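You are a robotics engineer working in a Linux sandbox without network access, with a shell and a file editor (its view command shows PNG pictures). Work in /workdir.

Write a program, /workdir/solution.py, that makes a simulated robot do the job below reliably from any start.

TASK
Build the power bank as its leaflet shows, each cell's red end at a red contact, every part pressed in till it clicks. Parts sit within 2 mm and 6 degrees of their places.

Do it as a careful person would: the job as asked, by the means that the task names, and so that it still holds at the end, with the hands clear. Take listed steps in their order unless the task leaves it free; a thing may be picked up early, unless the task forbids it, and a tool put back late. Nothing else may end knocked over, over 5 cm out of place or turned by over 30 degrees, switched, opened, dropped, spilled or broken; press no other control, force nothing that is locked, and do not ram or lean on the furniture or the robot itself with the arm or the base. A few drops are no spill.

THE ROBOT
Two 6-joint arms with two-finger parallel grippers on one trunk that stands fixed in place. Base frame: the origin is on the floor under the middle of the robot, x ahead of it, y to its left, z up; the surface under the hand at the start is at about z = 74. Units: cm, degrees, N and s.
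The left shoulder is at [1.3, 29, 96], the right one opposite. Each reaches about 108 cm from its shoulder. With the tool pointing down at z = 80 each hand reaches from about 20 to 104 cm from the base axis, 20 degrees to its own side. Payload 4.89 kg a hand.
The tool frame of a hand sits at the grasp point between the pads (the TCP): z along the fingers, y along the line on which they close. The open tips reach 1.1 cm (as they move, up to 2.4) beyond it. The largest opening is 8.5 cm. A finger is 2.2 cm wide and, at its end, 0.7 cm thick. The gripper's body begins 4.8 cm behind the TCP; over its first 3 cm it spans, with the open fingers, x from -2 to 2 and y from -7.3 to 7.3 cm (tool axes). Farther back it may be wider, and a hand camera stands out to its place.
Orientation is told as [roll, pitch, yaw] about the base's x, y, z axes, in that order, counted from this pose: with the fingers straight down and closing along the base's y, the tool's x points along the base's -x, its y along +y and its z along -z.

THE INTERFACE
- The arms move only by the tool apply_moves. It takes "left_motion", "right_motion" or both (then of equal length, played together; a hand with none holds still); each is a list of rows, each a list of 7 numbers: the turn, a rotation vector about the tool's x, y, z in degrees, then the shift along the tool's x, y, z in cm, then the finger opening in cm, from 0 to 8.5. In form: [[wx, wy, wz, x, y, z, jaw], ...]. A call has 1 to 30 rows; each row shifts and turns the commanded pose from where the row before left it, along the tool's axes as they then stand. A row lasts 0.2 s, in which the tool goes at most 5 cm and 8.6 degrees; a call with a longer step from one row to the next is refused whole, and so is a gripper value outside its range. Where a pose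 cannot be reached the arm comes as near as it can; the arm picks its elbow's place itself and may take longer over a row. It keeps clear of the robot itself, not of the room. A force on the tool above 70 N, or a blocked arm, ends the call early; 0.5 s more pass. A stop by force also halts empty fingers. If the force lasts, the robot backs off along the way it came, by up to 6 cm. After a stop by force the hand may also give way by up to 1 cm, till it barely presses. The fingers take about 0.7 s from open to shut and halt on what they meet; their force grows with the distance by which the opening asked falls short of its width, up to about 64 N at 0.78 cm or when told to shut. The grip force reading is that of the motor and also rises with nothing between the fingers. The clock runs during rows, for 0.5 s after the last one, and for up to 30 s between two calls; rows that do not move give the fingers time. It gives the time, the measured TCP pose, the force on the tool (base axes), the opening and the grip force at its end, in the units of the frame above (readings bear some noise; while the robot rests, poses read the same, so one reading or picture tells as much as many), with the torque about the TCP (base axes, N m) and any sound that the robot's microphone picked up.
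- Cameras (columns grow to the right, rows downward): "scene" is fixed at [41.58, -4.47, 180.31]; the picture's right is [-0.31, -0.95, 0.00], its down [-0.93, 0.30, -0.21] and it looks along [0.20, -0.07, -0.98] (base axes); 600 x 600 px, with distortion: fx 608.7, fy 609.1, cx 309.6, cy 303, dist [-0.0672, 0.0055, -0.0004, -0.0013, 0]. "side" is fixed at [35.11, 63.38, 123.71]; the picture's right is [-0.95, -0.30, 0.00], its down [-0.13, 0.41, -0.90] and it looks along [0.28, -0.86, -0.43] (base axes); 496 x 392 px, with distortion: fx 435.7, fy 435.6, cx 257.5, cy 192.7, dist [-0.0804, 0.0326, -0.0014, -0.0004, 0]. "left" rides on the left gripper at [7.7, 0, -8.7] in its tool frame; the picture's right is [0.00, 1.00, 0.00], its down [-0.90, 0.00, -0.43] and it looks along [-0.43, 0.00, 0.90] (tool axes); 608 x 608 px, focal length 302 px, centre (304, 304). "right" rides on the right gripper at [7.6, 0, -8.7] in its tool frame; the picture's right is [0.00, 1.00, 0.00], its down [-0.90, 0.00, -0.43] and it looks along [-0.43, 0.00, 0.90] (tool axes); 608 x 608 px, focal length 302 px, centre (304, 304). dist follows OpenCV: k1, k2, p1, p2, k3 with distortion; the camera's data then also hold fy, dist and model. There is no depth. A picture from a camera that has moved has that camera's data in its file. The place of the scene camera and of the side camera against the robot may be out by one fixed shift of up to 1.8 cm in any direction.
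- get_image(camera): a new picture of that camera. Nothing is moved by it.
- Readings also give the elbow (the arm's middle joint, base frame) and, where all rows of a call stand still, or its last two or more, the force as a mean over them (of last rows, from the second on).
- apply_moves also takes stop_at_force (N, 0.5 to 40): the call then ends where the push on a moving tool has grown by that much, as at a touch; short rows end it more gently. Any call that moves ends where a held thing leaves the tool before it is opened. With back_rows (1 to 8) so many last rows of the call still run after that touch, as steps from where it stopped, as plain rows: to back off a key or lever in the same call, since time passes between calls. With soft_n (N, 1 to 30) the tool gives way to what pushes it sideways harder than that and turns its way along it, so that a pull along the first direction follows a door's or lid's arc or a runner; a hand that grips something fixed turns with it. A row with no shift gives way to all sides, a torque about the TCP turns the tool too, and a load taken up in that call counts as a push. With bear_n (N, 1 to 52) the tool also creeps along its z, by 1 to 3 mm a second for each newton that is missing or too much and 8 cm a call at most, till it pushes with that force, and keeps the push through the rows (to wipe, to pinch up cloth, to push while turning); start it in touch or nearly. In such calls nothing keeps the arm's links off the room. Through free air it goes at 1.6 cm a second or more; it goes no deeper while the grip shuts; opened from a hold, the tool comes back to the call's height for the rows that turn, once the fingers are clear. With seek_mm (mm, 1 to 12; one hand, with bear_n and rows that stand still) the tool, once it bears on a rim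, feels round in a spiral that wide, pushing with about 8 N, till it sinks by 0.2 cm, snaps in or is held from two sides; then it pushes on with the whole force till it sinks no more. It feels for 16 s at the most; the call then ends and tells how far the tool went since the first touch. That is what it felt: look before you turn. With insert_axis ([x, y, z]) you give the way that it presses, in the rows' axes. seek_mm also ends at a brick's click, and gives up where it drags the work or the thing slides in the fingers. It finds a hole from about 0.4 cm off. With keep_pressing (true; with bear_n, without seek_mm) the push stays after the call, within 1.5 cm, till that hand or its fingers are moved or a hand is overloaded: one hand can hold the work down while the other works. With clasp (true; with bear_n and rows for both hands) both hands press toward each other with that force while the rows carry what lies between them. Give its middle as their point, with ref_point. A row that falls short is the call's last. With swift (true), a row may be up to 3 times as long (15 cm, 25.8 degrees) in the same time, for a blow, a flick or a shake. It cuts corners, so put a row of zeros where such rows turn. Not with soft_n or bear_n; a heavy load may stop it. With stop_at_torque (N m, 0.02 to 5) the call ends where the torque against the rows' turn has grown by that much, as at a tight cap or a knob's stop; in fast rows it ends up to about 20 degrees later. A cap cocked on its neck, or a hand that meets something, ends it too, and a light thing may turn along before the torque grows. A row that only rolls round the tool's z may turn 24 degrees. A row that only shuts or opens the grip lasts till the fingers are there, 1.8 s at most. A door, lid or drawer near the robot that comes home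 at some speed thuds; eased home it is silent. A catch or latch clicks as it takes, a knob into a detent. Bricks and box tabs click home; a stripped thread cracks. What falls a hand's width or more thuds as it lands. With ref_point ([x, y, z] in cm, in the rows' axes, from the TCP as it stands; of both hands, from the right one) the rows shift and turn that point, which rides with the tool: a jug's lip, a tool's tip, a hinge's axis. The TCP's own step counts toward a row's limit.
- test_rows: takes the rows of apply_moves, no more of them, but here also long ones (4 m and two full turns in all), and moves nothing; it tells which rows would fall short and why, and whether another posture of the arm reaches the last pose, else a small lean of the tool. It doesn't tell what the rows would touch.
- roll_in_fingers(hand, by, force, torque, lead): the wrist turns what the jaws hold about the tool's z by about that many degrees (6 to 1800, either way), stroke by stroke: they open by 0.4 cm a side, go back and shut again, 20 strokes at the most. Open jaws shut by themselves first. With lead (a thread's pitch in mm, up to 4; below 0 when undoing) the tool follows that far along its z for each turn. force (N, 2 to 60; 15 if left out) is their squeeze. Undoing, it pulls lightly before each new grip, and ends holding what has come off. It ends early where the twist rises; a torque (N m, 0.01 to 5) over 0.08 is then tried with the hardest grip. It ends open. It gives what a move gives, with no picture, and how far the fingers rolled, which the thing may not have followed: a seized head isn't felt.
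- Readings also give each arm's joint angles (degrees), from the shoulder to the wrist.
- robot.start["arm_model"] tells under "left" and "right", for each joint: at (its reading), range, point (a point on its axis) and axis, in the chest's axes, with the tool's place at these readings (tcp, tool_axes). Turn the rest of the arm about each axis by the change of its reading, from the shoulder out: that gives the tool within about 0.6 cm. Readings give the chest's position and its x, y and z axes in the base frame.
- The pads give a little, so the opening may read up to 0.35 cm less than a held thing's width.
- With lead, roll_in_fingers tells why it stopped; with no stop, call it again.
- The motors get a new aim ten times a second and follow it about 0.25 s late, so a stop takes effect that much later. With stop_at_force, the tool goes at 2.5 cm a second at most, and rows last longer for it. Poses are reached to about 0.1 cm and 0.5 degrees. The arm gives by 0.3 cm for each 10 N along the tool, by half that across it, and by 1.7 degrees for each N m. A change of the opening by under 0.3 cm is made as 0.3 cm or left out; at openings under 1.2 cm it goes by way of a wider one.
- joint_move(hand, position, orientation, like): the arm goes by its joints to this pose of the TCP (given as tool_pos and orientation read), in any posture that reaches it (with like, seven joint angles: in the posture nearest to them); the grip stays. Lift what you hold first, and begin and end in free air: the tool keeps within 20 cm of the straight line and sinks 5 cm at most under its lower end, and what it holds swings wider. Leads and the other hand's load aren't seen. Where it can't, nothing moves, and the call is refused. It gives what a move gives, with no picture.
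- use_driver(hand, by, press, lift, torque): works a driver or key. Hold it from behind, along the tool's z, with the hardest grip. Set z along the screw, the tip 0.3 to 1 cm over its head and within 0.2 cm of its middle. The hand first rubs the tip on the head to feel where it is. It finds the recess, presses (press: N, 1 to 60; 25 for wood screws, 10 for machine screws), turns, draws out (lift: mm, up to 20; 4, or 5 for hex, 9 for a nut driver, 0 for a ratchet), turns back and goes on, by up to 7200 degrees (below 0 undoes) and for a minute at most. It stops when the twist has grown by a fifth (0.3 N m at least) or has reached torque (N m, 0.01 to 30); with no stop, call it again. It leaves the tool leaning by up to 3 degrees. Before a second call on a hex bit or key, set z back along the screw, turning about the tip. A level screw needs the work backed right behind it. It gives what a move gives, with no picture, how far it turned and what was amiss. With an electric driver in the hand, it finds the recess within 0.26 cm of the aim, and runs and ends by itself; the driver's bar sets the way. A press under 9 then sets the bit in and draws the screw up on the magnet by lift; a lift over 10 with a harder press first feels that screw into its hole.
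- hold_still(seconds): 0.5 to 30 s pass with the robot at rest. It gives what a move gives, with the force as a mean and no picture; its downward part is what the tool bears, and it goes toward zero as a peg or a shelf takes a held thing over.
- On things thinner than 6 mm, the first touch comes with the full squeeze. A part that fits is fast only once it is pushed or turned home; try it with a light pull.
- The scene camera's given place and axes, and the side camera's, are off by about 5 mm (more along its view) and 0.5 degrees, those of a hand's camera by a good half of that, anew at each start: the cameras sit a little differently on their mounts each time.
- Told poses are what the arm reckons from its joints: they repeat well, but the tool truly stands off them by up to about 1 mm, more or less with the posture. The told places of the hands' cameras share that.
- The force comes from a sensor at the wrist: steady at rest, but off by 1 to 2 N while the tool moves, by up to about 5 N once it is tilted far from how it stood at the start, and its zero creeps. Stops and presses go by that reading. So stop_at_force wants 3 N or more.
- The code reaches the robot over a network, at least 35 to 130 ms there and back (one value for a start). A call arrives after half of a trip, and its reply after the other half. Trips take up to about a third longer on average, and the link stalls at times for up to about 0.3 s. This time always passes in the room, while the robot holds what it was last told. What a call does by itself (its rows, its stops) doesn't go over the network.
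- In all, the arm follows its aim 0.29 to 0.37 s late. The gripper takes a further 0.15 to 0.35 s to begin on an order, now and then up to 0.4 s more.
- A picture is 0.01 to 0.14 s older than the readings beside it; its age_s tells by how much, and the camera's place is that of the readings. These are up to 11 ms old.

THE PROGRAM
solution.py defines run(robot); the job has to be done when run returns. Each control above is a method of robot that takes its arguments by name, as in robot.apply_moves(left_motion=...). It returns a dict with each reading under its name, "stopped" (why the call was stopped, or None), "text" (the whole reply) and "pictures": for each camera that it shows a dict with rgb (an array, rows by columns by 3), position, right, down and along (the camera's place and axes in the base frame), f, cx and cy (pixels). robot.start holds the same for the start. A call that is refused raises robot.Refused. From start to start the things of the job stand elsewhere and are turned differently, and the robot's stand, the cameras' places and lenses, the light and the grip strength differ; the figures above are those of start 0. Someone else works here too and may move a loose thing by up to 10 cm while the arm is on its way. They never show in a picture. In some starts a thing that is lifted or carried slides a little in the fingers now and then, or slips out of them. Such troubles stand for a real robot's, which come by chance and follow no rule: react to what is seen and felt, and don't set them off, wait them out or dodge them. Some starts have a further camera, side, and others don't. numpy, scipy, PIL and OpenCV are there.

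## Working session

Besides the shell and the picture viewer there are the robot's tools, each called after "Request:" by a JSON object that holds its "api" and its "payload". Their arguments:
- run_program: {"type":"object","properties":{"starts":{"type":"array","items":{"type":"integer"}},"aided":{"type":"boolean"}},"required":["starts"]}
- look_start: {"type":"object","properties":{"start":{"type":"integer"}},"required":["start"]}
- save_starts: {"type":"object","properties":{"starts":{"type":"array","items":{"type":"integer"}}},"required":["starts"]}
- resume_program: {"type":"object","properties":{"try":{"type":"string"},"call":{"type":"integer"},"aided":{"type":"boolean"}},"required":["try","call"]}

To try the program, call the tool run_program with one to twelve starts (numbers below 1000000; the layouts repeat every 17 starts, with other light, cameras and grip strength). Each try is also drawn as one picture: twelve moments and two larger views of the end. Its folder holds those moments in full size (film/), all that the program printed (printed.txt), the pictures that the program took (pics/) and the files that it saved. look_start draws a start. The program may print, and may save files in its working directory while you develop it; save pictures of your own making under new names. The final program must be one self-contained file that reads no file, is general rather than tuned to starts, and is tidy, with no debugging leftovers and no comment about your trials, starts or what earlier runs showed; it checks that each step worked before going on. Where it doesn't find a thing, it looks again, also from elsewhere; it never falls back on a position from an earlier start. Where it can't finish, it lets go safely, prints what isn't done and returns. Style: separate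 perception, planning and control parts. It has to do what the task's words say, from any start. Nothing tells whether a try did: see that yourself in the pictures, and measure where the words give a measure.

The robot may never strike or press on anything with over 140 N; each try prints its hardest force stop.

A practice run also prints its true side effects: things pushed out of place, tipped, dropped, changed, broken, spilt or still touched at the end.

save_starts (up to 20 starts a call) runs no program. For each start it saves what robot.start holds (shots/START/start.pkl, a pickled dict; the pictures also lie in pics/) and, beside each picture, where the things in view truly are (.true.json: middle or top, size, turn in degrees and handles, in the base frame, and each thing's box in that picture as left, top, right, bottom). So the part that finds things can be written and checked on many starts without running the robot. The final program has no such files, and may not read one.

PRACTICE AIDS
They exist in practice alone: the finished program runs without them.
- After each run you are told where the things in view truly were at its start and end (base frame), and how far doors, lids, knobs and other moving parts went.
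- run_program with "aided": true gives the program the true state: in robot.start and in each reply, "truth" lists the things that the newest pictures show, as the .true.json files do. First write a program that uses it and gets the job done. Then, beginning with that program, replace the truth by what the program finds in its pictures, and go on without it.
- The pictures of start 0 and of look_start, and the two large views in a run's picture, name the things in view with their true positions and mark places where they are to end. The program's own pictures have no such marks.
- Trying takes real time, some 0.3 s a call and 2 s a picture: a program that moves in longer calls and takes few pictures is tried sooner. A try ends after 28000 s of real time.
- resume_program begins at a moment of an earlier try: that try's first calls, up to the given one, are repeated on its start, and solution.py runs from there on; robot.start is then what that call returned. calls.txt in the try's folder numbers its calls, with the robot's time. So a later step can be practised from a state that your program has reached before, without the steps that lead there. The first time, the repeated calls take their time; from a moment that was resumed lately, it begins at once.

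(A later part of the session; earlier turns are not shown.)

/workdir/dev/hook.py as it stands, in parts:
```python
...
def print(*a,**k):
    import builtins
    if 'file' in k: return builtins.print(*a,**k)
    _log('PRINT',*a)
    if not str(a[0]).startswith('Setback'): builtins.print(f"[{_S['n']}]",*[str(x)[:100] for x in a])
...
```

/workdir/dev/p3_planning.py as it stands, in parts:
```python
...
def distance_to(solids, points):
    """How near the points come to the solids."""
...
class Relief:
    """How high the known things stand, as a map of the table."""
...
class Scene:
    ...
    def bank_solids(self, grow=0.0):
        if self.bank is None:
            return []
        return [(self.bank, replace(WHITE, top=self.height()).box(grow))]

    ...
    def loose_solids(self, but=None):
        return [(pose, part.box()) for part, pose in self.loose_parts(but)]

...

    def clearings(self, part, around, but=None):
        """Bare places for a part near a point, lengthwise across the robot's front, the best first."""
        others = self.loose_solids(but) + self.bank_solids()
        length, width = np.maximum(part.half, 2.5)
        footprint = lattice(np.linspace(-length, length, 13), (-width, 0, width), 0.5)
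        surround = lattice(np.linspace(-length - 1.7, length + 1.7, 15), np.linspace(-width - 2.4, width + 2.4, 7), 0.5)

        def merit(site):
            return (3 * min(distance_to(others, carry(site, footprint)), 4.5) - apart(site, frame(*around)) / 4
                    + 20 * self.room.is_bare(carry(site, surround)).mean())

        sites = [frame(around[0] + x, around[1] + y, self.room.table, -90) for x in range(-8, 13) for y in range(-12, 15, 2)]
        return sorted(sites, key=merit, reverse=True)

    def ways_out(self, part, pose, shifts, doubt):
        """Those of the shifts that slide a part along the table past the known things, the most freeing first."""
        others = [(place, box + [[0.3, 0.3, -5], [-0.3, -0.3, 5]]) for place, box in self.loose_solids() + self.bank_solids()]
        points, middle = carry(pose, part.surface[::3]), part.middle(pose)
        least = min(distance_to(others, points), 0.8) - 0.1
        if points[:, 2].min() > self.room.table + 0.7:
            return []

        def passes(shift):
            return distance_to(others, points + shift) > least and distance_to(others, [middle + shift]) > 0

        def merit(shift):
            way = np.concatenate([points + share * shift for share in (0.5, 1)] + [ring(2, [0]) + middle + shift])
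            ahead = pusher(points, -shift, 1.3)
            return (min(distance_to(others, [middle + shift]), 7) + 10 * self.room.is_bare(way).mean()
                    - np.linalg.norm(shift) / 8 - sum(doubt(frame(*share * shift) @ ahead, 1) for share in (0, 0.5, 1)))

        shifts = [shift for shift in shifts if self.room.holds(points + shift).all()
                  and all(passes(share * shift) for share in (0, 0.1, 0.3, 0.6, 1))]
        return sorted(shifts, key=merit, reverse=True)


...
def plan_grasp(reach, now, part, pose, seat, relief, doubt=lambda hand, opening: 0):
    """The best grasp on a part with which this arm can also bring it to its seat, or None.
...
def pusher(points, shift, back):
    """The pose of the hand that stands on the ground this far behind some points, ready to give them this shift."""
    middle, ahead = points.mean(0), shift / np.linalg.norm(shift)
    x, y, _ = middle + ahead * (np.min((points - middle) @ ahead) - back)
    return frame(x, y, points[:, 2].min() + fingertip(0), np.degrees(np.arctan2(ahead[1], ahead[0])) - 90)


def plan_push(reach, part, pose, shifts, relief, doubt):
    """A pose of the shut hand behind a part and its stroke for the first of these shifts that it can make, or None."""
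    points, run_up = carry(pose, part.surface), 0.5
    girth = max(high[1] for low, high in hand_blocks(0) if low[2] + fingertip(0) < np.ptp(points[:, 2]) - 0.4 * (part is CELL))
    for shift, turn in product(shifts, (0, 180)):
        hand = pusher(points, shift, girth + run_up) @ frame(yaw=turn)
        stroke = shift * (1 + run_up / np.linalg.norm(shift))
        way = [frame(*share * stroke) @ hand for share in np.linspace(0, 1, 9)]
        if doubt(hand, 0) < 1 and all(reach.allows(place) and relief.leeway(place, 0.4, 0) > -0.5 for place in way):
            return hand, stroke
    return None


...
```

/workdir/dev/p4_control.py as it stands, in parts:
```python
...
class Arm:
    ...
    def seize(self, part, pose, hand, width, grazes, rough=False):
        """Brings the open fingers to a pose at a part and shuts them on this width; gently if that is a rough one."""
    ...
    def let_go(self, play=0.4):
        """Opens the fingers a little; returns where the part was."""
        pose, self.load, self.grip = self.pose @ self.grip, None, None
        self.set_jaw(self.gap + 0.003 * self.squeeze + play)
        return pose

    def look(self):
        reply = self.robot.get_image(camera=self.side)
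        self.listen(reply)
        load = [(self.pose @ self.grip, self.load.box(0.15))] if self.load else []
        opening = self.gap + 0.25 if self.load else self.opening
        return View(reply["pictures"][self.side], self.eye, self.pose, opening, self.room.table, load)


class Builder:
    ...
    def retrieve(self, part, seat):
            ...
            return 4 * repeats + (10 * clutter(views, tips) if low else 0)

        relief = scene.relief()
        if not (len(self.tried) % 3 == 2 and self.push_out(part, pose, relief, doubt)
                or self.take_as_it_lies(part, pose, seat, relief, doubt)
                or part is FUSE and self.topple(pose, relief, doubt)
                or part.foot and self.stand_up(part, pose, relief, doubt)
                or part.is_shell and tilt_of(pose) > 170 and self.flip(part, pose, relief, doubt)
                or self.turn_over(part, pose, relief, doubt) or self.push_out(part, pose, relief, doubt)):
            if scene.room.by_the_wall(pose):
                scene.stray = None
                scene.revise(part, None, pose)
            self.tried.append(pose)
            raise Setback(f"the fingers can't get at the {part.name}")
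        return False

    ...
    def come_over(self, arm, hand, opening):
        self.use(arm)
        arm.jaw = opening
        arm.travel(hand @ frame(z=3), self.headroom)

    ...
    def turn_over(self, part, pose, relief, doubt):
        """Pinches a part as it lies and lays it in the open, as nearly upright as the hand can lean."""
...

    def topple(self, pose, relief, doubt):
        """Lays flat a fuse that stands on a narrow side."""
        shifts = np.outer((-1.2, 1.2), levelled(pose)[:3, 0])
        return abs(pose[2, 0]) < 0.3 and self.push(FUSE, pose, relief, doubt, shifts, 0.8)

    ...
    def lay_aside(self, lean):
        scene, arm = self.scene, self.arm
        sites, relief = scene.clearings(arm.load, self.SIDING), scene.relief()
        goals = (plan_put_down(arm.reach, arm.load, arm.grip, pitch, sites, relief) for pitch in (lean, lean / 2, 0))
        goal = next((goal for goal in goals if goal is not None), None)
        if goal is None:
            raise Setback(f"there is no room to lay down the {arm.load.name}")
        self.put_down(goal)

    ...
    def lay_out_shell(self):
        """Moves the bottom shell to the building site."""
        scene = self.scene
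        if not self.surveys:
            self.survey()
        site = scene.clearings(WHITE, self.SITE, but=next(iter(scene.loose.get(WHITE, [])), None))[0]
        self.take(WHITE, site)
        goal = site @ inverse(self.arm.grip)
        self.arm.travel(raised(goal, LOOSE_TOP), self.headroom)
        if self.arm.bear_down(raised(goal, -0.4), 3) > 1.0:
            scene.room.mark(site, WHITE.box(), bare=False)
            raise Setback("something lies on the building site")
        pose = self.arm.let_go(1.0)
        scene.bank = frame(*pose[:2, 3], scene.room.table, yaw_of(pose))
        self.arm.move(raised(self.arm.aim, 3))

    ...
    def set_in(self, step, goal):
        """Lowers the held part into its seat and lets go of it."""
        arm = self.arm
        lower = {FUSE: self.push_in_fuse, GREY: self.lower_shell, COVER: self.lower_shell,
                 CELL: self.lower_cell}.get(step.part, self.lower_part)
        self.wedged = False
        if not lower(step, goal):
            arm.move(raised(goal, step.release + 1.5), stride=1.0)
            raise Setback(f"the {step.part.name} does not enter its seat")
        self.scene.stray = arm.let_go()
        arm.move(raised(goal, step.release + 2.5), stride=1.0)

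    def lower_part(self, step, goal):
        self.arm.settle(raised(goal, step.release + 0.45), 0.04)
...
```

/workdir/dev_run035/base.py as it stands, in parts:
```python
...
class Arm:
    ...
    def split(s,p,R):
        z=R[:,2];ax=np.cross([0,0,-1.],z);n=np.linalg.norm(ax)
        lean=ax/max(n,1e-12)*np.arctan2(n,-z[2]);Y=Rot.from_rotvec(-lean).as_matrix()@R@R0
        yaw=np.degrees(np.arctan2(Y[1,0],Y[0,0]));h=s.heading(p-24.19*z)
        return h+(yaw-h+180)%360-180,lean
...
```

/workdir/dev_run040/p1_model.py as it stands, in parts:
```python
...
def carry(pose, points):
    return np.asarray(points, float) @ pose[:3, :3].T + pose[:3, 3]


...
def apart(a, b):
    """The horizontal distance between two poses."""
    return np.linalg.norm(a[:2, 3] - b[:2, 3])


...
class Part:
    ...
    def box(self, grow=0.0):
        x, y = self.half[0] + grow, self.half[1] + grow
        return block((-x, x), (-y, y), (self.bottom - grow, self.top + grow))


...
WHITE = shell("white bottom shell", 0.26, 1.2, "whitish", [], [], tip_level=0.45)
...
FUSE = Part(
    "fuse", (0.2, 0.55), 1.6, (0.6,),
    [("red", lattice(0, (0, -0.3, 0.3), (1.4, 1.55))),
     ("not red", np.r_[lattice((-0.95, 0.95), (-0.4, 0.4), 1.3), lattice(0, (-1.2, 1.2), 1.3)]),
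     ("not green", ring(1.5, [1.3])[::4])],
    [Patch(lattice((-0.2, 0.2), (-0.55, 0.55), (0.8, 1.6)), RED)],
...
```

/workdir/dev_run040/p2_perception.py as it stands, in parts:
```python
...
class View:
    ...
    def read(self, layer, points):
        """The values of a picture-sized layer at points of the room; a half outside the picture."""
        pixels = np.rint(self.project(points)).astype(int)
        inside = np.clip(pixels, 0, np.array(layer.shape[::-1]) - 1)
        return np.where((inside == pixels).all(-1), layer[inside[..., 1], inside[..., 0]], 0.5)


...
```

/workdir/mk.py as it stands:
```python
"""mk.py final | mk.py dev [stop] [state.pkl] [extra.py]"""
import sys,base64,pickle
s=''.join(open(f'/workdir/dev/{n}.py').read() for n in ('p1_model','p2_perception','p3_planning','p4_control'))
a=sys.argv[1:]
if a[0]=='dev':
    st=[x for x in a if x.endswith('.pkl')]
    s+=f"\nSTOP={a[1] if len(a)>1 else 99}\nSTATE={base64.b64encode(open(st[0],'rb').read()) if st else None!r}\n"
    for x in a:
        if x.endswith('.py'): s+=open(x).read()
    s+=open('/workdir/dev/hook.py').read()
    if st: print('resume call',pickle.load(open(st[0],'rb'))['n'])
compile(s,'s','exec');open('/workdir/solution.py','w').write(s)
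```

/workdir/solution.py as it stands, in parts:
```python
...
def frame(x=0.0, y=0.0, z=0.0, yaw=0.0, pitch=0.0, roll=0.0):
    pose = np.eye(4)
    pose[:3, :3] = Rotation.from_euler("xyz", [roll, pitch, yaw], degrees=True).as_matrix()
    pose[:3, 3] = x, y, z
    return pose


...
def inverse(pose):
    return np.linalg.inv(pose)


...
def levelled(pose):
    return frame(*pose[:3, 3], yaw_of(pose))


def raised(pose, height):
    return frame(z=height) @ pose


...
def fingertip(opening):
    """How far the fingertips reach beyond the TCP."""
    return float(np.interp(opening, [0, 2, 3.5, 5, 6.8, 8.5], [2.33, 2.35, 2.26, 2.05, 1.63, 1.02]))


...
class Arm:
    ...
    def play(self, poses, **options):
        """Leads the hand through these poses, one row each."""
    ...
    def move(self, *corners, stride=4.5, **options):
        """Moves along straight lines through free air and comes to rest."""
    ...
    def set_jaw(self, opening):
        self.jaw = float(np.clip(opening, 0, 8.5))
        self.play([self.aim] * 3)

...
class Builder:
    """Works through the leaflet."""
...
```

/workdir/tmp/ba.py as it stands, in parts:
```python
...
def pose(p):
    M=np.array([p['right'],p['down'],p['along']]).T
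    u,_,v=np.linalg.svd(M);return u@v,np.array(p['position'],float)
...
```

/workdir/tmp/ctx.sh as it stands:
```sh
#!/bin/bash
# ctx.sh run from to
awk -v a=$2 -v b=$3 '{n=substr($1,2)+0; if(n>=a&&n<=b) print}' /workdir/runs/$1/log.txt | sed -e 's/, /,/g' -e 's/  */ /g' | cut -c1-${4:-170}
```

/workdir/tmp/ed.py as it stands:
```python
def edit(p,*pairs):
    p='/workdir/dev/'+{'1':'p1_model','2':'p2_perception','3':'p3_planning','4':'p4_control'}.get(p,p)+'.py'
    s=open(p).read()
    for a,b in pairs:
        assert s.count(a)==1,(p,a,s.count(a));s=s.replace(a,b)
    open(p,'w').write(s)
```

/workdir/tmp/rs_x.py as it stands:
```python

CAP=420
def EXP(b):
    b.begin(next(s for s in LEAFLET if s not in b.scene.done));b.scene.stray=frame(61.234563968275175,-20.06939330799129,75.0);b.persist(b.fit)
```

View /workdir/tmp/a.png

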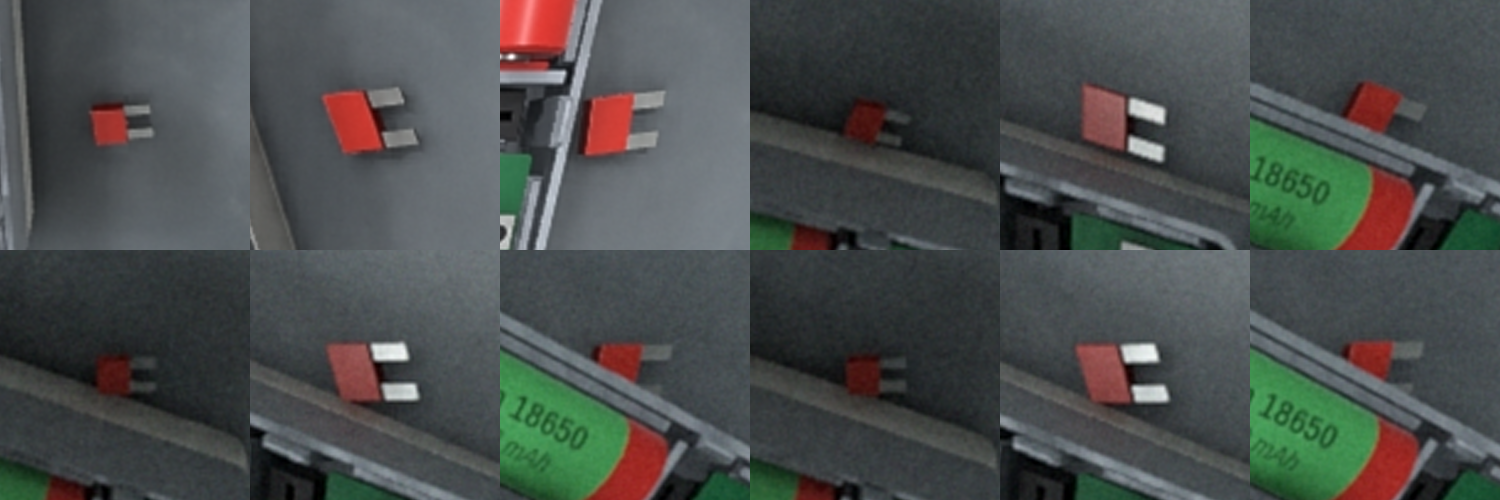

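```bash
cd /workdir; bash tmp/ctx.sh 043_start147 404 409 150; bash tmp/ctx.sh 043_start147 427 440 150;  bash tmp/ctx.sh 043_start147 455 464 150 | grep -v "w 8.[45]"
```

```text
[404] r 4 [69.45,-18.26,80.15] [0.2,-0.1,-89.3] tip 3.82 F [-1.4,0.0,0.5] w 2.29 0.1 
[405] fit fuse [403,405] (69.44,-17.58,74.50) y-89.5 p1.0 r0.0 [0.91 0.9 ] err [-0.06 0.11 -0.1 ] 0.5 tilt 0 
[405] SEIZE fuse (69.45,-18.23,78.11) y-89.5 p-0.0 r0.0 w1.10 grazes False doubt False
[406] r 3 [69.45,-18.25,78.1] [0.2,-0.1,-89.3] tip 1.77 F [-1.6,-0.1,0.2] w 2.29 0.0 
[407] r 3 [69.45,-18.25,78.11] [0.2,-0.1,-89.3] tip 1.77 F [-1.5,-0.2,0.6] w 1.08 48.6 
[408] r 3 [69.44,-18.25,79.63] [0.2,-0.1,-89.3] tip 3.29 F [0.5,-0.6,0.3] w 1.08 48.1 
[409] r 10 [50.27,-16.66,82.28] [0.2,-0.2,-89.3] tip 5.95 F [-0.1,-0.4,0.3] w 0.0 39.5 stopped in row 9 (right hand): the held thing left the tool; th
[409] PRINT Setback: the right arm stopped: stopped in row 9 (right hand): the held thing left the tool; the commanded pose is now the measured one
[427] FIND fuse [423,425,427] 5s 1.27 [ 54.3 -15.8 74.2] t71 err [-0.03 0.08 -0.04] -1.7 tilt 90
[428] r 15 [74.02,-38.02,110.01] [0.1,-0.2,0.0] tip 34.99 F [-1.7,0.0,0.3] w 8.51 0.1 
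[429] l 25 [54.98,-15.7,79.61] [0.3,-0.1,-172.5] tip 3.27 F [-1.3,-1.2,1.0] w 2.09 0.1 
[429] SEIZE fuse (55.08,-15.71,76.48) y-172.5 p0.0 r-0.0 w1.10 grazes True doubt False
[430] l 3 [55.11,-15.72,76.87] [-0.2,-0.2,-172.5] tip 0.53 F [-1.3,-1.0,1.5] w 2.09 0.1 
[431] l 1 [55.12,-15.7,76.77] [-0.2,-0.2,-172.5] tip 0.43 F [-1.4,-1.0,0.5] w 2.09 0.0 
[432] l 1 [55.13,-15.71,76.55] [-0.2,-0.2,-172.5] tip 0.21 F [-1.4,-0.9,0.9] w 2.09 0.0 
[433] l 1 [55.1,-15.73,76.45] [-0.2,-0.2,-172.5] tip 0.11 F [-1.6,-1.2,1.2] w 2.09 0.1 
[434] l 1 [55.11,-15.73,76.42] [-0.1,-0.1,-172.5] tip 0.08 F [-2.1,-0.5,2.6] w 2.09 0.0 
[435] l 1 [55.11,-15.73,76.41] [-0.1,-0.1,-172.5] tip 0.07 F [-2.8,-0.1,5.2] w 2.09 0.0 
[436] l 3 [55.11,-15.76,76.43] [0.0,0.0,-172.5] tip 0.09 F [-2.0,0.0,6.2] w 1.08 48.8 
[437] l 4 [55.1,-15.73,77.98] [-0.1,-0.1,-172.5] tip 1.64 F [-1.3,-0.8,0.6] w 1.08 48.5 
[438] l 20 [55.36,-13.39,84.03] [-0.4,-6.0,-161.1] tip 7.70 F [-1.8,-1.3,0.5] w 0.0 39.7 thud stopped in row 6 (left hand): the held thing left the to
[438] PRINT Setback: the left arm stopped: stopped in row 6 (left hand): the held thing left the tool; the commanded pose is now the measured one
[439] r 2 [74.01,-38.0,110.01] [0.1,-0.3,0.0] tip 34.99 F [-0.4,-0.8,0.2] w 8.51 0.0 
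[440] r 3 [74.02,-37.97,112.53] [0.1,-0.3,0.0] tip 37.51 F [-0.3,1.4,-0.4] w 8.51 0.0 
[456] FIND fuse [452,454,456] 5s 0.77 [ 52.5 -15.8 74.3] t94 err [ 0.06 -0.07 0.14] -56.9 tilt 90 | 0.21 [ 50.8 -15.2 77.6] t69 err [-1.57 0.54 3.4 ] 
[457] l 8 [53.3,-15.01,79.53] [3.9,0.1,-178.9] tip 3.19 F [-1.2,-1.0,1.1] w 2.24 0.1 
[457] SEIZE fuse (53.29,-15.19,76.51) y-179.0 p-0.0 r4.0 w0.80 grazes True doubt True
[458] l 3 [53.34,-15.19,76.97] [3.9,0.1,-178.9] tip 0.63 F [-1.7,-1.0,1.1] w 2.24 0.1 
[459] l 1 [53.36,-15.18,76.76] [3.9,0.1,-178.9] tip 0.42 F [-1.8,-1.2,1.0] w 2.24 0.0 
[460] l 1 [53.36,-15.18,76.65] [3.9,0.1,-178.9] tip 0.31 F [-1.7,-1.1,0.5] w 2.24 0.0 
[461] l 1 [53.35,-15.18,76.5] [3.9,0.1,-178.9] tip 0.16 F [-2.0,-1.2,2.0] w 2.24 0.0 
[462] l 1 [53.35,-15.18,76.5] [3.9,0.1,-178.9] tip 0.16 F [-2.2,-0.5,4.1] w 2.24 0.1 
[463] l 3 [53.39,-15.14,76.73] [3.8,0.1,-179.0] tip 0.39 F [-1.8,-0.2,6.6] w 0.64 0.0 stopped in row 1 (left hand): the force on the tool passed its l
[463] PRINT Setback: the left arm stopped: stopped in row 1 (left hand): the force on the tool passed its limit at 70 N (the readings are from after t
```

```bash
cd /workdir; cat > tmp/st5.py <<'EOF'
import re,glob,numpy as np
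out=[]
for f in sorted(glob.glob('runs/03[3-9]_*/log.txt')+glob.glob('runs/04*/log.txt')):
    t=open(f).read()
    m=re.search(r'===== 12 fuse(.*?)===== 13',t,re.S)
    if not m: continue
    L=m.group(1).split('\n');k=[i for i,l in enumerate(L) if 'snap' in l]
    if not k: continue
    k=k[-1]
    F=lambda l:[float(x) for x in re.search(r'F \[(.*?)\]',l).group(1).split(',')]
    mv=[l for l in L[k+1:] if ' tip ' in l]
    g=lambda ls:[np.array([float(x) for x in re.search(r'\((.*?)\)',l).group(1).split(',')])-np.array([float(x) for x in re.search(r'err \[(.*?)\]',l).group(1).split()]) for l in ls if 'fit grey' in l and 'err' in l]
    a,b=g(L[:k]),g(L[k:])
    if not a or not b or len(mv)<3: continue
    out.append(f"{f[5:8]}/{f[14:17]} {F(mv[1])[2]-F(mv[2])[2]:.1f} {np.round((b[-1]-a[-1])[:2],1)}")
for i in range(0,len(out),4): print(' | '.join(out[i:i+4]))
EOF
python3 tmp/st5.py; grep -n "def hand_blocks" -A16 dev/p1_model.py; grep -n "def clutter" -A22 dev/p2_perception.py; grep -n "def holds" -A8 dev/p2_perception.py
```

```text
033/41/ -2.5 [-0.8 -5.8] | 035/37/ -0.6 [-0.2 -0.1] | 035/39/ -0.6 [-0.1 -0. ] | 035/43/ -0.1 [-0.3 -0.1]
035/44/ -0.6 [-0.1  0. ] | 035/45/ -0.9 [-0.1  0. ] | 035/46/ 0.0 [-0.1  0. ] | 035/47/ 0.0 [-0.1  0. ]
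035/48/ -0.5 [-0.1  0. ] | 037/110 -0.4 [-0.2  0. ] | 037/111 -0.1 [-0.1  0. ] | 037/112 -0.3 [-0.3 -0.1]
037/113 0.4 [-0.3  0. ] | 037/114 -0.4 [-0.3 -0.2] | 037/115 -0.9 [-0.2 -0.6] | 037/116 -3.5 [-0.7 -6.7]
037/117 -0.2 [-0.2  0. ] | 037/118 0.1 [-0.2 -0.2] | 037/119 -0.4 [-0.1  0. ] | 037/120 -0.4 [-0.1  0. ]
037/121 -0.2 [-0.3 -0. ] | 038/122 -1.2 [ 0.  -0.1] | 038/125 -0.4 [-0.2 -0.8] | 038/126 0.5 [-0.1 -0. ]
038/128 -0.1 [-0.2 -0.1] | 038/129 -0.6 [-0.2  0. ] | 041/130 -0.5 [-0.1  0. ] | 041/133 -2.6 [ 0.5 -3.1]
041/134 -1.9 [-0.6 -5.4] | 041/135 -1.6 [-0.1 -0.8] | 041/136 -0.6 [-0.2 -0.4] | 041/137 -0.4 [0. 0.]
043/138 0.1 [-0.1  0. ] | 043/139 -2.6 [-0.3 -0.9] | 043/140 -0.4 [-0.1  0. ] | 043/141 -0.4 [-0.2  0. ]
043/142 -0.3 [-0.1  0. ] | 043/143 -3.3 [-0.7 -4.1] | 043/144 -2.1 [-0.3 -1.3] | 043/145 -0.6 [-0.1  0. ]
043/146 -0.8 [-0.2  0. ] | 043/148 -0.1 [0.  0.1] | 043/149 -0.1 [-0.2  0. ]
406:def hand_blocks(opening):
407-    """Boxes around the fingers, their links and the gripper's body, in the hand's frame."""
408-    gap, tip = opening / 2, -fingertip(opening) - 0.05
409-    blocks = [block((-2.3, 2.3), (-7.9, 7.9), (4.1, 9))]
410-    for side in (-1, 1):
411-        blocks += [block((-1.1, 1.1), (side * gap, side * (gap + 0.7)), (tip, 5)),
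412-                   block((-1.4, 1.4), (side * (gap + 0.1), side * (gap + 1.5)), (tip + 1.6, 5)),
413-                   block((-1.9, 1.9), (side * (gap + 0.1), side * (gap + 4.9)), (tip + 3.7, 5))]
414-    return blocks
560:def clutter(views, points):
561-    """The share of these points on the floor that no view shows to be free and on one surface with the rest."""
562-    def free(view):
563-        shine = view.read(view.colour("shine"), points)
564-        return view.read(view.colour("floor"), points) * ramp(abs(shine - np.median(shine)), 0.35, 0.25)
565-
566-    return 1 - np.max([free(view) for view in views], 0).mean()
567-
568-
569-class Room:
570-    """The table, the wall on its right, the leaflets that stand at its far side and where it is bare."""
571-    XS, YS = np.arange(25, 105, 0.5), np.arange(-85, 50, 0.5)
572-    LEAFLET_LEAN, LEAFLET_HEIGHT = 0.65, 27
573-
574-    def __init__(self, table):
575-        self.table, self.wall = table, -85.0
576-        self.front = np.full(len(self.YS), self.XS[-1])
577-        self.bare = np.zeros((len(self.XS), len(self.YS)), bool)
578-
579-    def plan_of(self, views, colour):
580-        """A map of one colour over the table, each place from the view that is most nearly above it."""
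581-        places = lattice(self.XS, self.YS, self.table).reshape(len(self.XS), len(self.YS), 3)
582-        values, nearest = np.full(places.shape[:2], np.nan), np.full(places.shape[:2], np.inf)
629:    def holds(self, points):
630-        """Whether a loose part can lie at these points."""
631-        x, y = points[..., 0], points[..., 1]
632-        return (x > self.XS[0]) & (x < np.interp(y, self.YS, self.front) - 0.5) & (y > self.wall + 1) & (y < 45)
633-
634-
635-def inventory(views, wanted, room, fixed):
636-    """Rough poses of the wanted parts, given as {part: how many}, apart from the `fixed` solids.
637-
```

```bash
cd /workdir; for r in 043_start143 037_start116 043_start139 043_start144; do awk '/===== 12/,/===== 13/' runs/$r/log.txt | grep snap | cut -c1-70; done; cat > dev/x8.py <<'EOF'

def run(robot):
    robot.start.setdefault('arm_model',{'right':{'point':[[1.3,-42,0]]},'left':{'point':[[1.3,42,0]]}})
    b=Builder(robot);arm=min(b.arms,key=lambda a:a.pose[2,3])
    goal=levelled(arm.pose);out=[]
    def rest(tag):
        arm.play([arm.aim]*4);out.append(f'{tag} {arm.pose[2,3]-goal[2,3]:.2f} F{arm.force[2]:.1f}')
    arm.set_jaw(1.68);rest('open')
    for h in (0.3,0.7):
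        arm.move(raised(goal,h));rest('up')
    pivot=frame(-0.65,0,-fingertip(1.1)+0.2)
    for k in range(3):
        arm.play([raised(goal,0.7)@pivot@frame(pitch=p)@inverse(pivot) for p in (6,12,6,0,-6,-12,-6,0)]);rest('rock')
    arm.move(raised(goal,1.5));rest('up')
    print(arm.side,' | '.join(out))
EOF
cat > tmp/mx.py <<'EOF'
import sys
s=''.join(open(f'/workdir/dev/{n}.py').read() for n in ('p1_model','p2_perception','p3_planning','p4_control',sys.argv[1]))
open('/workdir/solution.py','w').write(s)
EOF
python3 tmp/mx.py x8; sed -n 1,3p runs/043_start143/calls.txt | cut -c1-150
```

```text
[475] r 1 [45.83, -10.67, 80.0] [0.5, 0.0, -90.5] tip 3.66 F [2.2, -2.
[642] r 1 [45.9, -15.81, 79.93] [0.5, 0.0, -89.9] tip 3.59 F [2.9, 0.3
[452] r 1 [56.67, -22.33, 79.99] [0.5, -0.1, -91.0] tip 3.65 F [0.4, -
[475] r 1 [45.53, -16.14, 79.94] [0.5, -0.3, -90.1] tip 3.60 F [1.7, 0
1 1.5 s apply_moves
2 1.6 s get_image
3 3.7 s apply_moves
```

Request:
{"api": "resume_program", "payload": {"try": "043_start143", "call": 475}}

```text
start 143: the program ran to its end; ended at 652 s after 14 calls; force stops 0; side effects: none; picture: runs/044_start143/film.png
truly, at the start (base frame, cm): white bottom shell middle [50.4, -8.1, 74.7], turned 93.0 degrees; grey middle shell middle [62.8, -33.5, 75.2], turned 116.0 degrees; torch module middle [74.5, -7.3, 75.7], turned -98.0 degrees; green control board middle [77.3, -12.7, 75.8], turned -84.0 degrees; charge display middle [80.1, -7.3, 75.7], turned -80.0 degrees; red blade fuse middle [80.1, -17.7, 75.4], turned -90.0 degrees; red blade fuse middle [74.5, -17.7, 75.4], turned -90.0 degrees; teal top cover middle [77.9, -44.8, 74.6], turned -120.0 degrees; smoked window pane middle [80.1, -24.3, 75.4], turned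 -97.0 degrees; orange power button middle [42.1, -20.9, 74.6], turned 111.0 degrees; green lithium cell middle [57.1, 9.9, 75.2], turned -27.0 degrees; green lithium cell middle [67.8, 20.6, 74.9], turned -153.0 degrees; green lithium cell middle [70.9, 11.7, 75.4], turned -90.0 degrees; green lithium cell middle [79.8, 20.0, 74.9], turned -159.0 degrees; green lithium cell middle [61.0, 3.1, 75.4], turned 3.0 degrees; green lithium cell middle [66.7, 2.3, 75.4], turned -90.0 degrees
truly, at the end (base frame, cm): white bottom shell middle [44.8, -4.5, 74.7], turned -91.0 degrees; grey middle shell middle [44.8, -4.5, 76.4], turned -91.0 degrees; torch module middle [44.7, -11.8, 74.7], turned -91.0 degrees; green control board middle [44.7, -12.0, 76.9], turned -91.0 degrees; charge display middle [80.1, -7.3, 75.7], turned -80.0 degrees; red blade fuse middle [45.6, -10.1, 77.2], turned -90.0 degrees; red blade fuse middle [43.8, -10.0, 77.2], turned -91.0 degrees; teal top cover middle [77.9, -44.8, 74.6], turned -120.0 degrees; smoked window pane middle [80.1, -24.3, 75.4], turned -97.0 degrees; orange power button middle [42.1, -20.9, 74.6], turned 111.0 degrees; green lithium cell middle [45.9, -6.0, 75.2], turned -91.0 degrees; green lithium cell middle [45.9, -6.0, 77.3], turned -92.0 degrees; green lithium cell middle [46.0, 1.1, 75.2], turned -91.0 degrees; green lithium cell middle [46.0, 1.1, 77.3], turned -91.0 degrees; green lithium cell middle [43.7, -5.9, 75.2], turned -91.0 degrees; green lithium cell middle [43.8, 1.2, 75.1], turned -91.0 degrees
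right open -0.02 F0.5 | up -0.08 F8.8 | up 0.31 F-1.9 | rock 0.81 F-0.6 | rock 0.86 F-0.2 | rock 0.86 F0.2 | up 1.61 F-0.7
```

Request:
{"api": "resume_program", "payload": {"try": "037_start116", "call": 642}}

```text
start 116: the program ran to its end; ended at 975 s after 14 calls; force stops 0; side effects: none; picture: runs/045_start116/film.png
truly, at the start (base frame, cm): white bottom shell middle [56.2, -14.9, 74.7], turned 175.0 degrees; grey middle shell middle [59.7, -45.2, 75.2], turned -144.0 degrees; torch module middle [80.6, -9.2, 75.7], turned -95.0 degrees; green control board middle [83.7, -14.5, 75.8], turned -81.0 degrees; charge display middle [86.2, -8.9, 75.7], turned -77.0 degrees; red blade fuse middle [86.8, -19.3, 75.4], turned -87.0 degrees; red blade fuse middle [81.2, -19.6, 75.4], turned -87.0 degrees; teal top cover middle [83.3, -43.3, 74.6], turned 64.0 degrees; smoked window pane middle [87.1, -25.9, 75.4], turned -94.0 degrees; orange power button middle [71.9, -16.0, 74.6], turned -126.0 degrees; green lithium cell middle [69.7, 10.8, 75.4], turned 176.0 degrees; green lithium cell middle [65.5, 18.9, 74.9], turned -171.0 degrees; green lithium cell middle [79.3, 11.6, 75.4], turned 11.0 degrees; green lithium cell middle [88.4, 8.8, 74.9], turned 76.0 degrees; green lithium cell middle [65.5, -0.3, 75.4], turned -97.0 degrees; green lithium cell middle [71.7, 2.3, 75.4], turned -90.0 degrees
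truly, at the end (base frame, cm): white bottom shell middle [44.9, -9.9, 74.7], turned -91.0 degrees; grey middle shell middle [44.9, -9.9, 76.4], turned -91.0 degrees; torch module middle [44.7, -17.2, 74.7], turned -91.0 degrees; green control board middle [44.7, -17.3, 76.9], turned -91.0 degrees; charge display middle [86.2, -8.9, 75.7], turned -77.0 degrees; red blade fuse middle [45.6, -15.4, 77.2], turned -90.0 degrees; red blade fuse middle [43.9, -15.3, 77.2], turned -90.0 degrees; teal top cover middle [83.3, -43.3, 74.6], turned 64.0 degrees; smoked window pane middle [87.1, -25.9, 75.4], turned -94.0 degrees; orange power button middle [71.9, -16.0, 74.6], turned -126.0 degrees; green lithium cell middle [43.7, -11.2, 77.2], turned -92.0 degrees; green lithium cell middle [43.9, -4.1, 75.1], turned -91.0 degrees; green lithium cell middle [43.9, -4.1, 77.3], turned -91.0 degrees; green lithium cell middle [46.1, -4.2, 77.2], turned -91.0 degrees; green lithium cell middle [43.7, -11.2, 75.1], turned -91.0 degrees; green lithium cell middle [45.9, -11.3, 75.2], turned -91.0 degrees
right open 0.03 F1.1 | up -0.08 F14.3 | up 0.11 F-1.4 | rock 0.81 F0.5 | rock 0.79 F0.9 | rock 0.84 F0.6 | up 1.62 F0.9
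```

```bash
cd /workdir; cat > dev/x8.py <<'EOF'

def run(robot):
    robot.start.setdefault('arm_model',{'right':{'point':[[1.3,-42,0]]},'left':{'point':[[1.3,42,0]]}})
    b=Builder(robot);arm=min(b.arms,key=lambda a:a.pose[2,3])
    goal=levelled(arm.pose);out=[];arm.aim=raised(goal,-0.033*arm.force[2])
    def rest(tag):
        arm.play([arm.aim]*4);out.append(f'{tag} {arm.pose[2,3]-goal[2,3]:.2f} F{arm.force[2]:.1f}')
    arm.set_jaw(1.68)
    arm.move(raised(goal,0.9),stride=1.0);out.append(f'{arm.force[2]:.1f}');rest('up');rest('')
    pivot=frame(-0.65,0,-fingertip(1.1)+0.2)
    for k in range(3):
        arm.play([raised(goal,0.9)@pivot@frame(pitch=p)@inverse(pivot) for p in (7,14,7,0,-7,-14,-7,0)]);rest('rock')
    arm.move(raised(goal,2.5));rest('up')
    print(arm.side,' | '.join(out))
EOF
python3 tmp/mx.py x8
```

```text
(no output)
```

Request:
{"api": "resume_program", "payload": {"try": "043_start143", "call": 475}}

```text
start 143: the program ran to its end; ended at 650 s after 12 calls; force stops 0; side effects: none; picture: runs/046_start143/film.png
truly, at the start (base frame, cm): white bottom shell middle [50.4, -8.1, 74.7], turned 93.0 degrees; grey middle shell middle [62.8, -33.5, 75.2], turned 116.0 degrees; torch module middle [74.5, -7.3, 75.7], turned -98.0 degrees; green control board middle [77.3, -12.7, 75.8], turned -84.0 degrees; charge display middle [80.1, -7.3, 75.7], turned -80.0 degrees; red blade fuse middle [80.1, -17.7, 75.4], turned -90.0 degrees; red blade fuse middle [74.5, -17.7, 75.4], turned -90.0 degrees; teal top cover middle [77.9, -44.8, 74.6], turned -120.0 degrees; smoked window pane middle [80.1, -24.3, 75.4], turned -97.0 degrees; orange power button middle [42.1, -20.9, 74.6], turned 111.0 degrees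; green lithium cell middle [57.1, 9.9, 75.2], turned -27.0 degrees; green lithium cell middle [67.8, 20.6, 74.9], turned -153.0 degrees; green lithium cell middle [70.9, 11.7, 75.4], turned -90.0 degrees; green lithium cell middle [79.8, 20.0, 74.9], turned -159.0 degrees; green lithium cell middle [61.0, 3.1, 75.4], turned 3.0 degrees; green lithium cell middle [66.7, 2.3, 75.4], turned -90.0 degrees
truly, at the end (base frame, cm): white bottom shell middle [44.7, -4.6, 74.7], turned -92.0 degrees; grey middle shell middle [44.7, -4.6, 76.4], turned -92.0 degrees; green control board middle [44.4, -12.1, 76.9], turned -92.0 degrees; charge display middle [80.1, -7.3, 75.7], turned -80.0 degrees; red blade fuse middle [45.4, -10.1, 77.2], turned -90.0 degrees; red blade fuse middle [43.6, -10.1, 77.2], turned -92.0 degrees; teal top cover middle [77.9, -44.8, 74.6], turned -120.0 degrees; smoked window pane middle [80.1, -24.3, 75.4], turned -97.0 degrees; orange power button middle [42.1, -20.9, 74.6], turned 111.0 degrees; green lithium cell middle [45.8, -6.1, 77.3], turned -93.0 degrees; green lithium cell middle [46.0, 1.0, 77.3], turned -91.0 degrees; green lithium cell middle [43.5, -6.0, 77.3], turned -92.0 degrees; green lithium cell middle [43.8, 1.1, 77.3], turned -92.0 degrees; cell board middle [68.8, 7.0, 74.5], turned -90.0 degrees; pale blue parts board middle [77.3, -16.5, 74.6], turned -90.0 degrees; clear pressure plate middle [74.6, 34.0, 77.0], turned -88.0 degrees
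right -3.4 | up 0.64 F-3.1 |  0.65 F-3.1 | rock 0.91 F-0.3 | rock 0.89 F-0.1 | rock 0.87 F-0.3 | up 2.47 F0.1
```

Request:
{"api": "resume_program", "payload": {"try": "037_start116", "call": 642}}

```text
start 116: the program ran to its end; ended at 973 s after 12 calls; force stops 0; side effects: none; picture: runs/047_start116/film.png
truly, at the start (base frame, cm): white bottom shell middle [56.2, -14.9, 74.7], turned 175.0 degrees; grey middle shell middle [59.7, -45.2, 75.2], turned -144.0 degrees; torch module middle [80.6, -9.2, 75.7], turned -95.0 degrees; green control board middle [83.7, -14.5, 75.8], turned -81.0 degrees; charge display middle [86.2, -8.9, 75.7], turned -77.0 degrees; red blade fuse middle [86.8, -19.3, 75.4], turned -87.0 degrees; red blade fuse middle [81.2, -19.6, 75.4], turned -87.0 degrees; teal top cover middle [83.3, -43.3, 74.6], turned 64.0 degrees; smoked window pane middle [87.1, -25.9, 75.4], turned -94.0 degrees; orange power button middle [71.9, -16.0, 74.6], turned -126.0 degrees; green lithium cell middle [69.7, 10.8, 75.4], turned 176.0 degrees; green lithium cell middle [65.5, 18.9, 74.9], turned -171.0 degrees; green lithium cell middle [79.3, 11.6, 75.4], turned 11.0 degrees; green lithium cell middle [88.4, 8.8, 74.9], turned 76.0 degrees; green lithium cell middle [65.5, -0.3, 75.4], turned -97.0 degrees; green lithium cell middle [71.7, 2.3, 75.4], turned -90.0 degrees
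truly, at the end (base frame, cm): white bottom shell middle [44.8, -9.9, 74.7], turned -91.0 degrees; grey middle shell middle [44.8, -9.9, 76.4], turned -91.0 degrees; green control board middle [44.7, -17.4, 76.9], turned -91.0 degrees; charge display middle [86.2, -8.9, 75.7], turned -77.0 degrees; red blade fuse middle [45.6, -15.4, 77.2], turned -90.0 degrees; red blade fuse middle [43.9, -15.4, 77.2], turned -91.0 degrees; teal top cover middle [83.3, -43.3, 74.6], turned 64.0 degrees; smoked window pane middle [87.1, -25.9, 75.4], turned -94.0 degrees; orange power button middle [71.9, -16.0, 74.6], turned -126.0 degrees; green lithium cell middle [43.7, -11.3, 77.2], turned -92.0 degrees; green lithium cell middle [43.9, -4.2, 77.3], turned -91.0 degrees; green lithium cell middle [46.1, -4.2, 77.2], turned -91.0 degrees; green lithium cell middle [45.9, -11.3, 77.3], turned -91.0 degrees; clear pressure plate middle [79.6, 34.0, 77.0], turned -88.0 degrees; white spacer middle [69.0, 36.3, 74.9], turned -90.0 degrees; white spacer middle [69.0, 40.9, 74.9], turned -90.0 degrees
right -2.8 | up 0.71 F-2.7 |  0.71 F-2.5 | rock 0.95 F0.6 | rock 0.81 F1.5 | rock 0.81 F0.4 | up 2.47 F0.4
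```

```bash
cd /workdir; cat > tmp/st6.py <<'EOF'
import re,glob,numpy as np,collections
S=collections.defaultdict(list);N=0;P=collections.defaultdict(list)
for f in sorted(glob.glob('runs/03[57]_*/log.txt')+glob.glob('runs/043*/log.txt')):
    N+=1;last=None;step=None;pf=None;pw=None;opened=None
    for l in open(f):
        if '=====' in l: step=l.split()[2]
        if ' tip ' in l:
            F=float(re.search(r'F \[(.*?)\]',l).group(1).split(',')[2]);w,g=map(float,re.search(r' w (\S+) (\S+)',l).groups())
            if opened is not None:
                if F-opened<-1.5: P[step].append(f"{f[5:8]}/{f[14:17]}{l.split()[0]}:{opened:.0f}>{F:.1f}")
                opened=None
            if pw and pw[0]>0.3 and pw[1]>8 and g<3: opened=F
            pw=(w,g)
        if step and step.isdigit() and ' fit ' in l and 'err' in l and 'inhand' not in l:
            host='white' if int(step)<=5 else 'grey' if int(step)<=14 else 'top cover'
            if 'fit '+host not in l: continue
            p=np.array([float(x) for x in re.search(r'\((.*?)\)',l).group(1).split(',')])-np.array([float(x) for x in re.search(r'err \[(.*?)\]',l).group(1).split()])
            if last is not None and np.linalg.norm((p-last)[:2])>0.6: S[step].append(f"{f[5:8]}/{f[14:17]}{l.split()[0]}:{np.linalg.norm((p-last)[:2]):.1f}")
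            last=p
print(N)
for k in sorted(S,key=int): print(k,len(S[k]),*S[k][:8])
print('pulls')
for k in P: print(k,len(P[k]),*P[k][:8])
EOF
python3 tmp/st6.py
```

```text
32
12 5 037/115[468]:0.6 037/116[646]:6.7 043/139[456]:0.9 043/143[479]:4.2 043/144[479]:1.3
14 1 035/46/[644]:0.8
pulls
14 1 035/45/[525]:2>0.7
7 1 035/46/[296]:1>-0.3
15 5 035/46/[693]:3>0.6 035/47/[611]:2>0.0 037/114[539]:3>0.3 043/144[557]:2>-1.5 043/149[561]:2>-1.2
5 2 035/48/[247]:2>-0.1 037/118[238]:1>-0.4
10 2 035/48/[464]:1>-1.0 043/143[403]:2>-0.2
11 3 037/114[421]:4>0.4 037/117[528]:2>-0.2 043/141[420]:4>0.1
9 1 037/116[511]:2>0.3
12 4 037/116[644]:1>-2.5 043/139[454]:1>-2.1 043/143[477]:1>-2.6 043/144[477]:-1>-2.6
1 2 037/119[116]:1>-1.1 043/149[143]:0>-1.5
3 2 043/146[194]:1>-1.0 043/147[174]:2>-0.3
4 1 043/146[224]:0>-1.2
```

```bash
cd /workdir/tmp; cat > e91.py <<'EOF'
from ed import edit
edit('3',('''    def clearings(self, part, around, but=None):
        """Bare places for a part near a point, lengthwise across the robot's front, the best first."""
        others = self.loose_solids(but) + self.bank_solids()
''','''    def clearings(self, part, around, others):
        """Bare places for a part near a point and off these solids, lengthwise across the robot's front, the best first."""
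'''),
('''    def ways_out(self, part, pose, shifts, doubt):''','''    def retreat(self, part, pose):
        """A pose to which the bank can slide from a part that lies on the table right beside it, or None."""
        points, loose, core = carry(pose, part.surface), self.loose_solids(), self.bank_solids(-0.5)
        gap = distance_to(core, points)
        if gap > 2.7 or points[:, 2].min() > self.room.table + 0.7:
            return None
        for site in self.clearings(WHITE, self.bank[:2, 3], [*loose, (pose, part.box())]):
            shifts = np.outer((0.1, 0.3, 0.6, 1), [*(site - self.bank)[:2, 3], 0])
            gaps = [distance_to(core, points - shift) for shift in shifts]
            if (33 < site[0, 3] < 61 and apart(site, self.bank) < 9 and min(gaps) > gap and gaps[-1] > 3.2
                    and all(distance_to(loose, carry(self.bank, WHITE.surface) + shift) > 0.3 for shift in shifts)):
                return frame(*shifts[-1]) @ self.bank
        return None

    def ways_out(self, part, pose, shifts, doubt):'''),
('''    for shift, turn in product(shifts, (0, 180)):
        hand = pusher(points, shift, girth + run_up) @ frame(yaw=turn)''','''    for shift, aside, turn in product(shifts, (0, -0.7, 0.7), (0, 180)):
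        hand = pusher(points, shift, girth + run_up) @ frame(aside, yaw=turn)'''))
edit('4',('''    def look(self):
        reply =''','''    def draw_out(self, pose):
        """Raises the open fingers to this pose; while they are caught and pull at the work, they are rocked."""
        idle, tips = self.force[2], frame(z=-fingertip(self.opening))
        self.move(pose, stride=1.0)
        for _ in range(4):
            if self.force[2] < idle - 1.2:
                self.play([pose @ tips @ frame(pitch=7 * k) @ inverse(tips) for k in (1, 2, 1, 0, -1, -2, -1, 0, 0)])

    def look(self):
        reply ='''),
('''                or self.turn_over(part, pose, relief, doubt) or''','''                or (self.tried or part.half[0] < 3) and self.shift_bank(part, pose)
                or self.turn_over(part, pose, relief, doubt) or'''),
('''    def topple(self, pose, relief, doubt):''','''    def shift_bank(self, part, pose):
        """Takes the bank by its sides and slides it away from a part that lies right beside it."""
        scene = self.scene
        site, relief = scene.retreat(part, pose), Relief([*scene.loose_solids(), (pose, part.box(0.4))], scene.room.table)
        for arm in self.by_turn if site is not None else []:
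            grasp = plan_grasp(arm.reach, arm.pose, WHITE, scene.bank, site, relief)
            if grasp:
                self.come_over(arm, scene.bank @ grasp.hand @ frame(z=2), grasp.opening)
                arm.seize(WHITE, scene.bank, scene.bank @ grasp.hand, WHITE.width, False)
                try:
                    arm.move(site @ grasp.hand, stride=0.5, stop_at_force=15)
                finally:
                    scene.bank = frame(*(arm.let_go(1.0) - scene.bank)[:2, 3]) @ scene.bank
                arm.move(raised(arm.aim, 5), stride=1.5)
                self.tried = []
                return True
        return False

    def topple(self, pose, relief, doubt):'''),
('''scene.clearings(arm.load, self.SIDING), scene.relief()''','''scene.clearings(arm.load, self.SIDING, scene.loose_solids() + scene.bank_solids()), scene.relief()'''),
('''        site = scene.clearings(WHITE, self.SITE, but=next(iter(scene.loose.get(WHITE, [])), None))[0]''',
'''        site = scene.clearings(WHITE, self.SITE, scene.loose_solids(but=next(iter(scene.loose.get(WHITE, [])), None)))[0]'''),
('''        self.scene.stray = arm.let_go()
        arm.move(raised(goal, step.release + 2.5), stride=1.0)''','''        self.scene.stray = arm.let_go()
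        if step.part is FUSE:
            arm.draw_out(raised(goal, 0.8))
        arm.move(raised(goal, step.release + 2.5), stride=1.0)'''))
EOF
python3 e91.py; cat rs.py; grep -n "^def shell" -A28 ../dev/p1_model.py | grep -n "tip_level\|margin\|squeeze\|Part("; grep -n "^WHITE" -A4 ../dev/p1_model.py
```

```text
"""rs.py RUN FINDCALL : dev build that resumes after that find with the stray set; finishes only the current step"""
import sys,pickle,subprocess
F=pickle.load(open(f'/workdir/runs/{sys.argv[1]}/find{sys.argv[2]}.pkl','rb'));pickle.dump(F['state'],open('/workdir/tmp/rs.pkl','wb'))
x,y,z=map(float,F['near'])
open('/workdir/tmp/rs_x.py','w').write(f'''
CAP=420
def EXP(b):
    b.begin(next(s for s in LEAFLET if s not in b.scene.done));b.scene.stray=frame({x},{y},{z});b.persist(b.fit)
''')
subprocess.run('cd /workdir; python3 mk.py dev 99 tmp/rs.pkl tmp/rs_x.py',shell=True)
27:250-    return Part(name, (9.3, 2.55), rim + 0.3, (0.0,), signature, patches + marks, walls + fittings,
28:251-                back="plain", margin=1.8, **grasp)
254:WHITE = shell("white bottom shell", 0.26, 1.2, "whitish", [], [], tip_level=0.45)
255-
256-FUSE_X, FUSE_Y = 5.5, 0.9
257-GREY = shell("grey middle shell", 1.17, 2.08, "greyish",
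258-             [Patch(oblong(FUSE_X, y, 0.075, 0.57, 1.94), DARK, weight=3) for y in (-FUSE_Y, FUSE_Y)],
```

```bash
cd /workdir/tmp; python3 rs.py 043_start147 456
```

```text
resume call 456
```

Request:
{"api": "resume_program", "payload": {"try": "043_start147", "call": 456, "aided": true}}

```text
start 147: the program ran to its end; ended at 811 s after 104 calls; force stops 0; side effects: none; picture: runs/048_start147/film.png
truly, at the start (base frame, cm): white bottom shell middle [43.8, -21.5, 74.7], turned -29.0 degrees; grey middle shell middle [54.9, -43.3, 75.2], turned 104.0 degrees; torch module middle [69.5, -7.3, 75.7], turned -98.0 degrees; green control board middle [72.3, -12.7, 75.8], turned -84.0 degrees; charge display middle [75.1, -7.3, 75.7], turned -80.0 degrees; red blade fuse middle [75.1, -17.7, 75.4], turned -90.0 degrees; red blade fuse middle [69.5, -17.7, 75.4], turned -90.0 degrees; teal top cover middle [70.2, -46.4, 74.6], turned 62.0 degrees; smoked window pane middle [75.1, -24.3, 75.4], turned -97.0 degrees; orange power button middle [57.5, -10.7, 74.6], turned -142.0 degrees; green lithium cell middle [56.0, 8.4, 75.4], turned 171.0 degrees; green lithium cell middle [62.7, 20.8, 74.9], turned -23.0 degrees; green lithium cell middle [65.9, 11.7, 75.4], turned -90.0 degrees; green lithium cell middle [68.2, 19.1, 75.2], turned -114.0 degrees; green lithium cell middle [40.7, -0.8, 74.9], turned 96.0 degrees; green lithium cell middle [61.7, 2.3, 75.4], turned -90.0 degrees
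truly, at the end (base frame, cm): white bottom shell middle [43.9, -12.4, 74.7], turned -90.0 degrees; grey middle shell middle [43.9, -12.4, 76.4], turned -90.0 degrees; torch module middle [43.9, -19.7, 74.7], turned -91.0 degrees; green control board middle [43.9, -19.8, 76.9], turned -90.0 degrees; charge display middle [75.1, -7.3, 75.7], turned -80.0 degrees; red blade fuse middle [75.1, -17.7, 75.4], turned -90.0 degrees; red blade fuse middle [43.0, -17.9, 77.2], turned 90.0 degrees; teal top cover middle [70.2, -46.4, 74.6], turned 62.0 degrees; smoked window pane middle [75.1, -24.3, 75.4], turned -97.0 degrees; orange power button middle [57.5, -10.7, 74.6], turned -142.0 degrees; green lithium cell middle [42.9, -6.7, 75.1], turned -90.0 degrees; green lithium cell middle [42.9, -6.7, 77.3], turned -90.0 degrees; green lithium cell middle [45.1, -13.8, 77.3], turned -90.0 degrees; green lithium cell middle [45.1, -6.7, 77.3], turned -90.0 degrees; green lithium cell middle [42.8, -13.8, 75.2], turned -90.0 degrees; green lithium cell middle [45.0, -13.8, 75.2], turned -90.0 degrees
[560] Not fitted: fuse, display, top cover, window pane, power button
```

```bash
cd /workdir; python3 tmp/ev2.py 048 | cut -c1-600; grep -A7 "SEIZE white" runs/048*/log.txt | sed -e 's/, /,/g' | cut -c1-130
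```

```text
== 048_start147
 11 fuse [456--1]: 468:F0.8(52.4,-15.8,74.4)t93/90e0.2 486:F1.3(52.5,-15.7,74.1)t81/90e0.1 496:SLIP F1.2(52.7,-11.4,74.2)t72/90e0.1 560:"Not fitted: fuse, display, top cover, window pane, p" 
[469]    SEIZE white bottom shell (49.10,-10.39,76.49) y-89.6 p-0.0 r0.0 w5.10 grazes False doubt False
[470] l 3 [49.14,-10.4,76.52] [0.1,-0.2,-89.6] tip 0.94 F [-1.4,-1.5,1.0] w 6.93 0.0  
[471] l 3 [49.13,-10.4,76.53] [0.1,-0.2,-89.6] tip 0.50 F [-1.2,-1.1,1.7] w 5.08 18.9  
[472] l 12 [44.02,-12.37,76.51] [0.1,-0.2,-89.7] tip 0.48 F [-0.7,1.4,1.1] w 5.08 18.7  
[473] l 3 [44.01,-12.37,76.51] [0.1,-0.2,-89.7] tip 0.72 F [-1.0,-0.7,0.9] w 6.12 0.0  
[474] l 5 [44.05,-12.46,81.48] [0.1,-0.2,-89.7] tip 5.69 F [-1.9,-1.2,0.4] w 6.12 0.0  
[475] l 25 [52.49,-25.57,91.03] [0.1,-0.1,89.8] tip 16.01 F [-1.4,-0.6,0.9] w 8.51 0.0  
[477] l 6 [39.08,-8.95,91.04] [0.0,0.0,89.8] tip 16.02 F [-1.5,-1.1,0.3] w 8.51 0.1  
```

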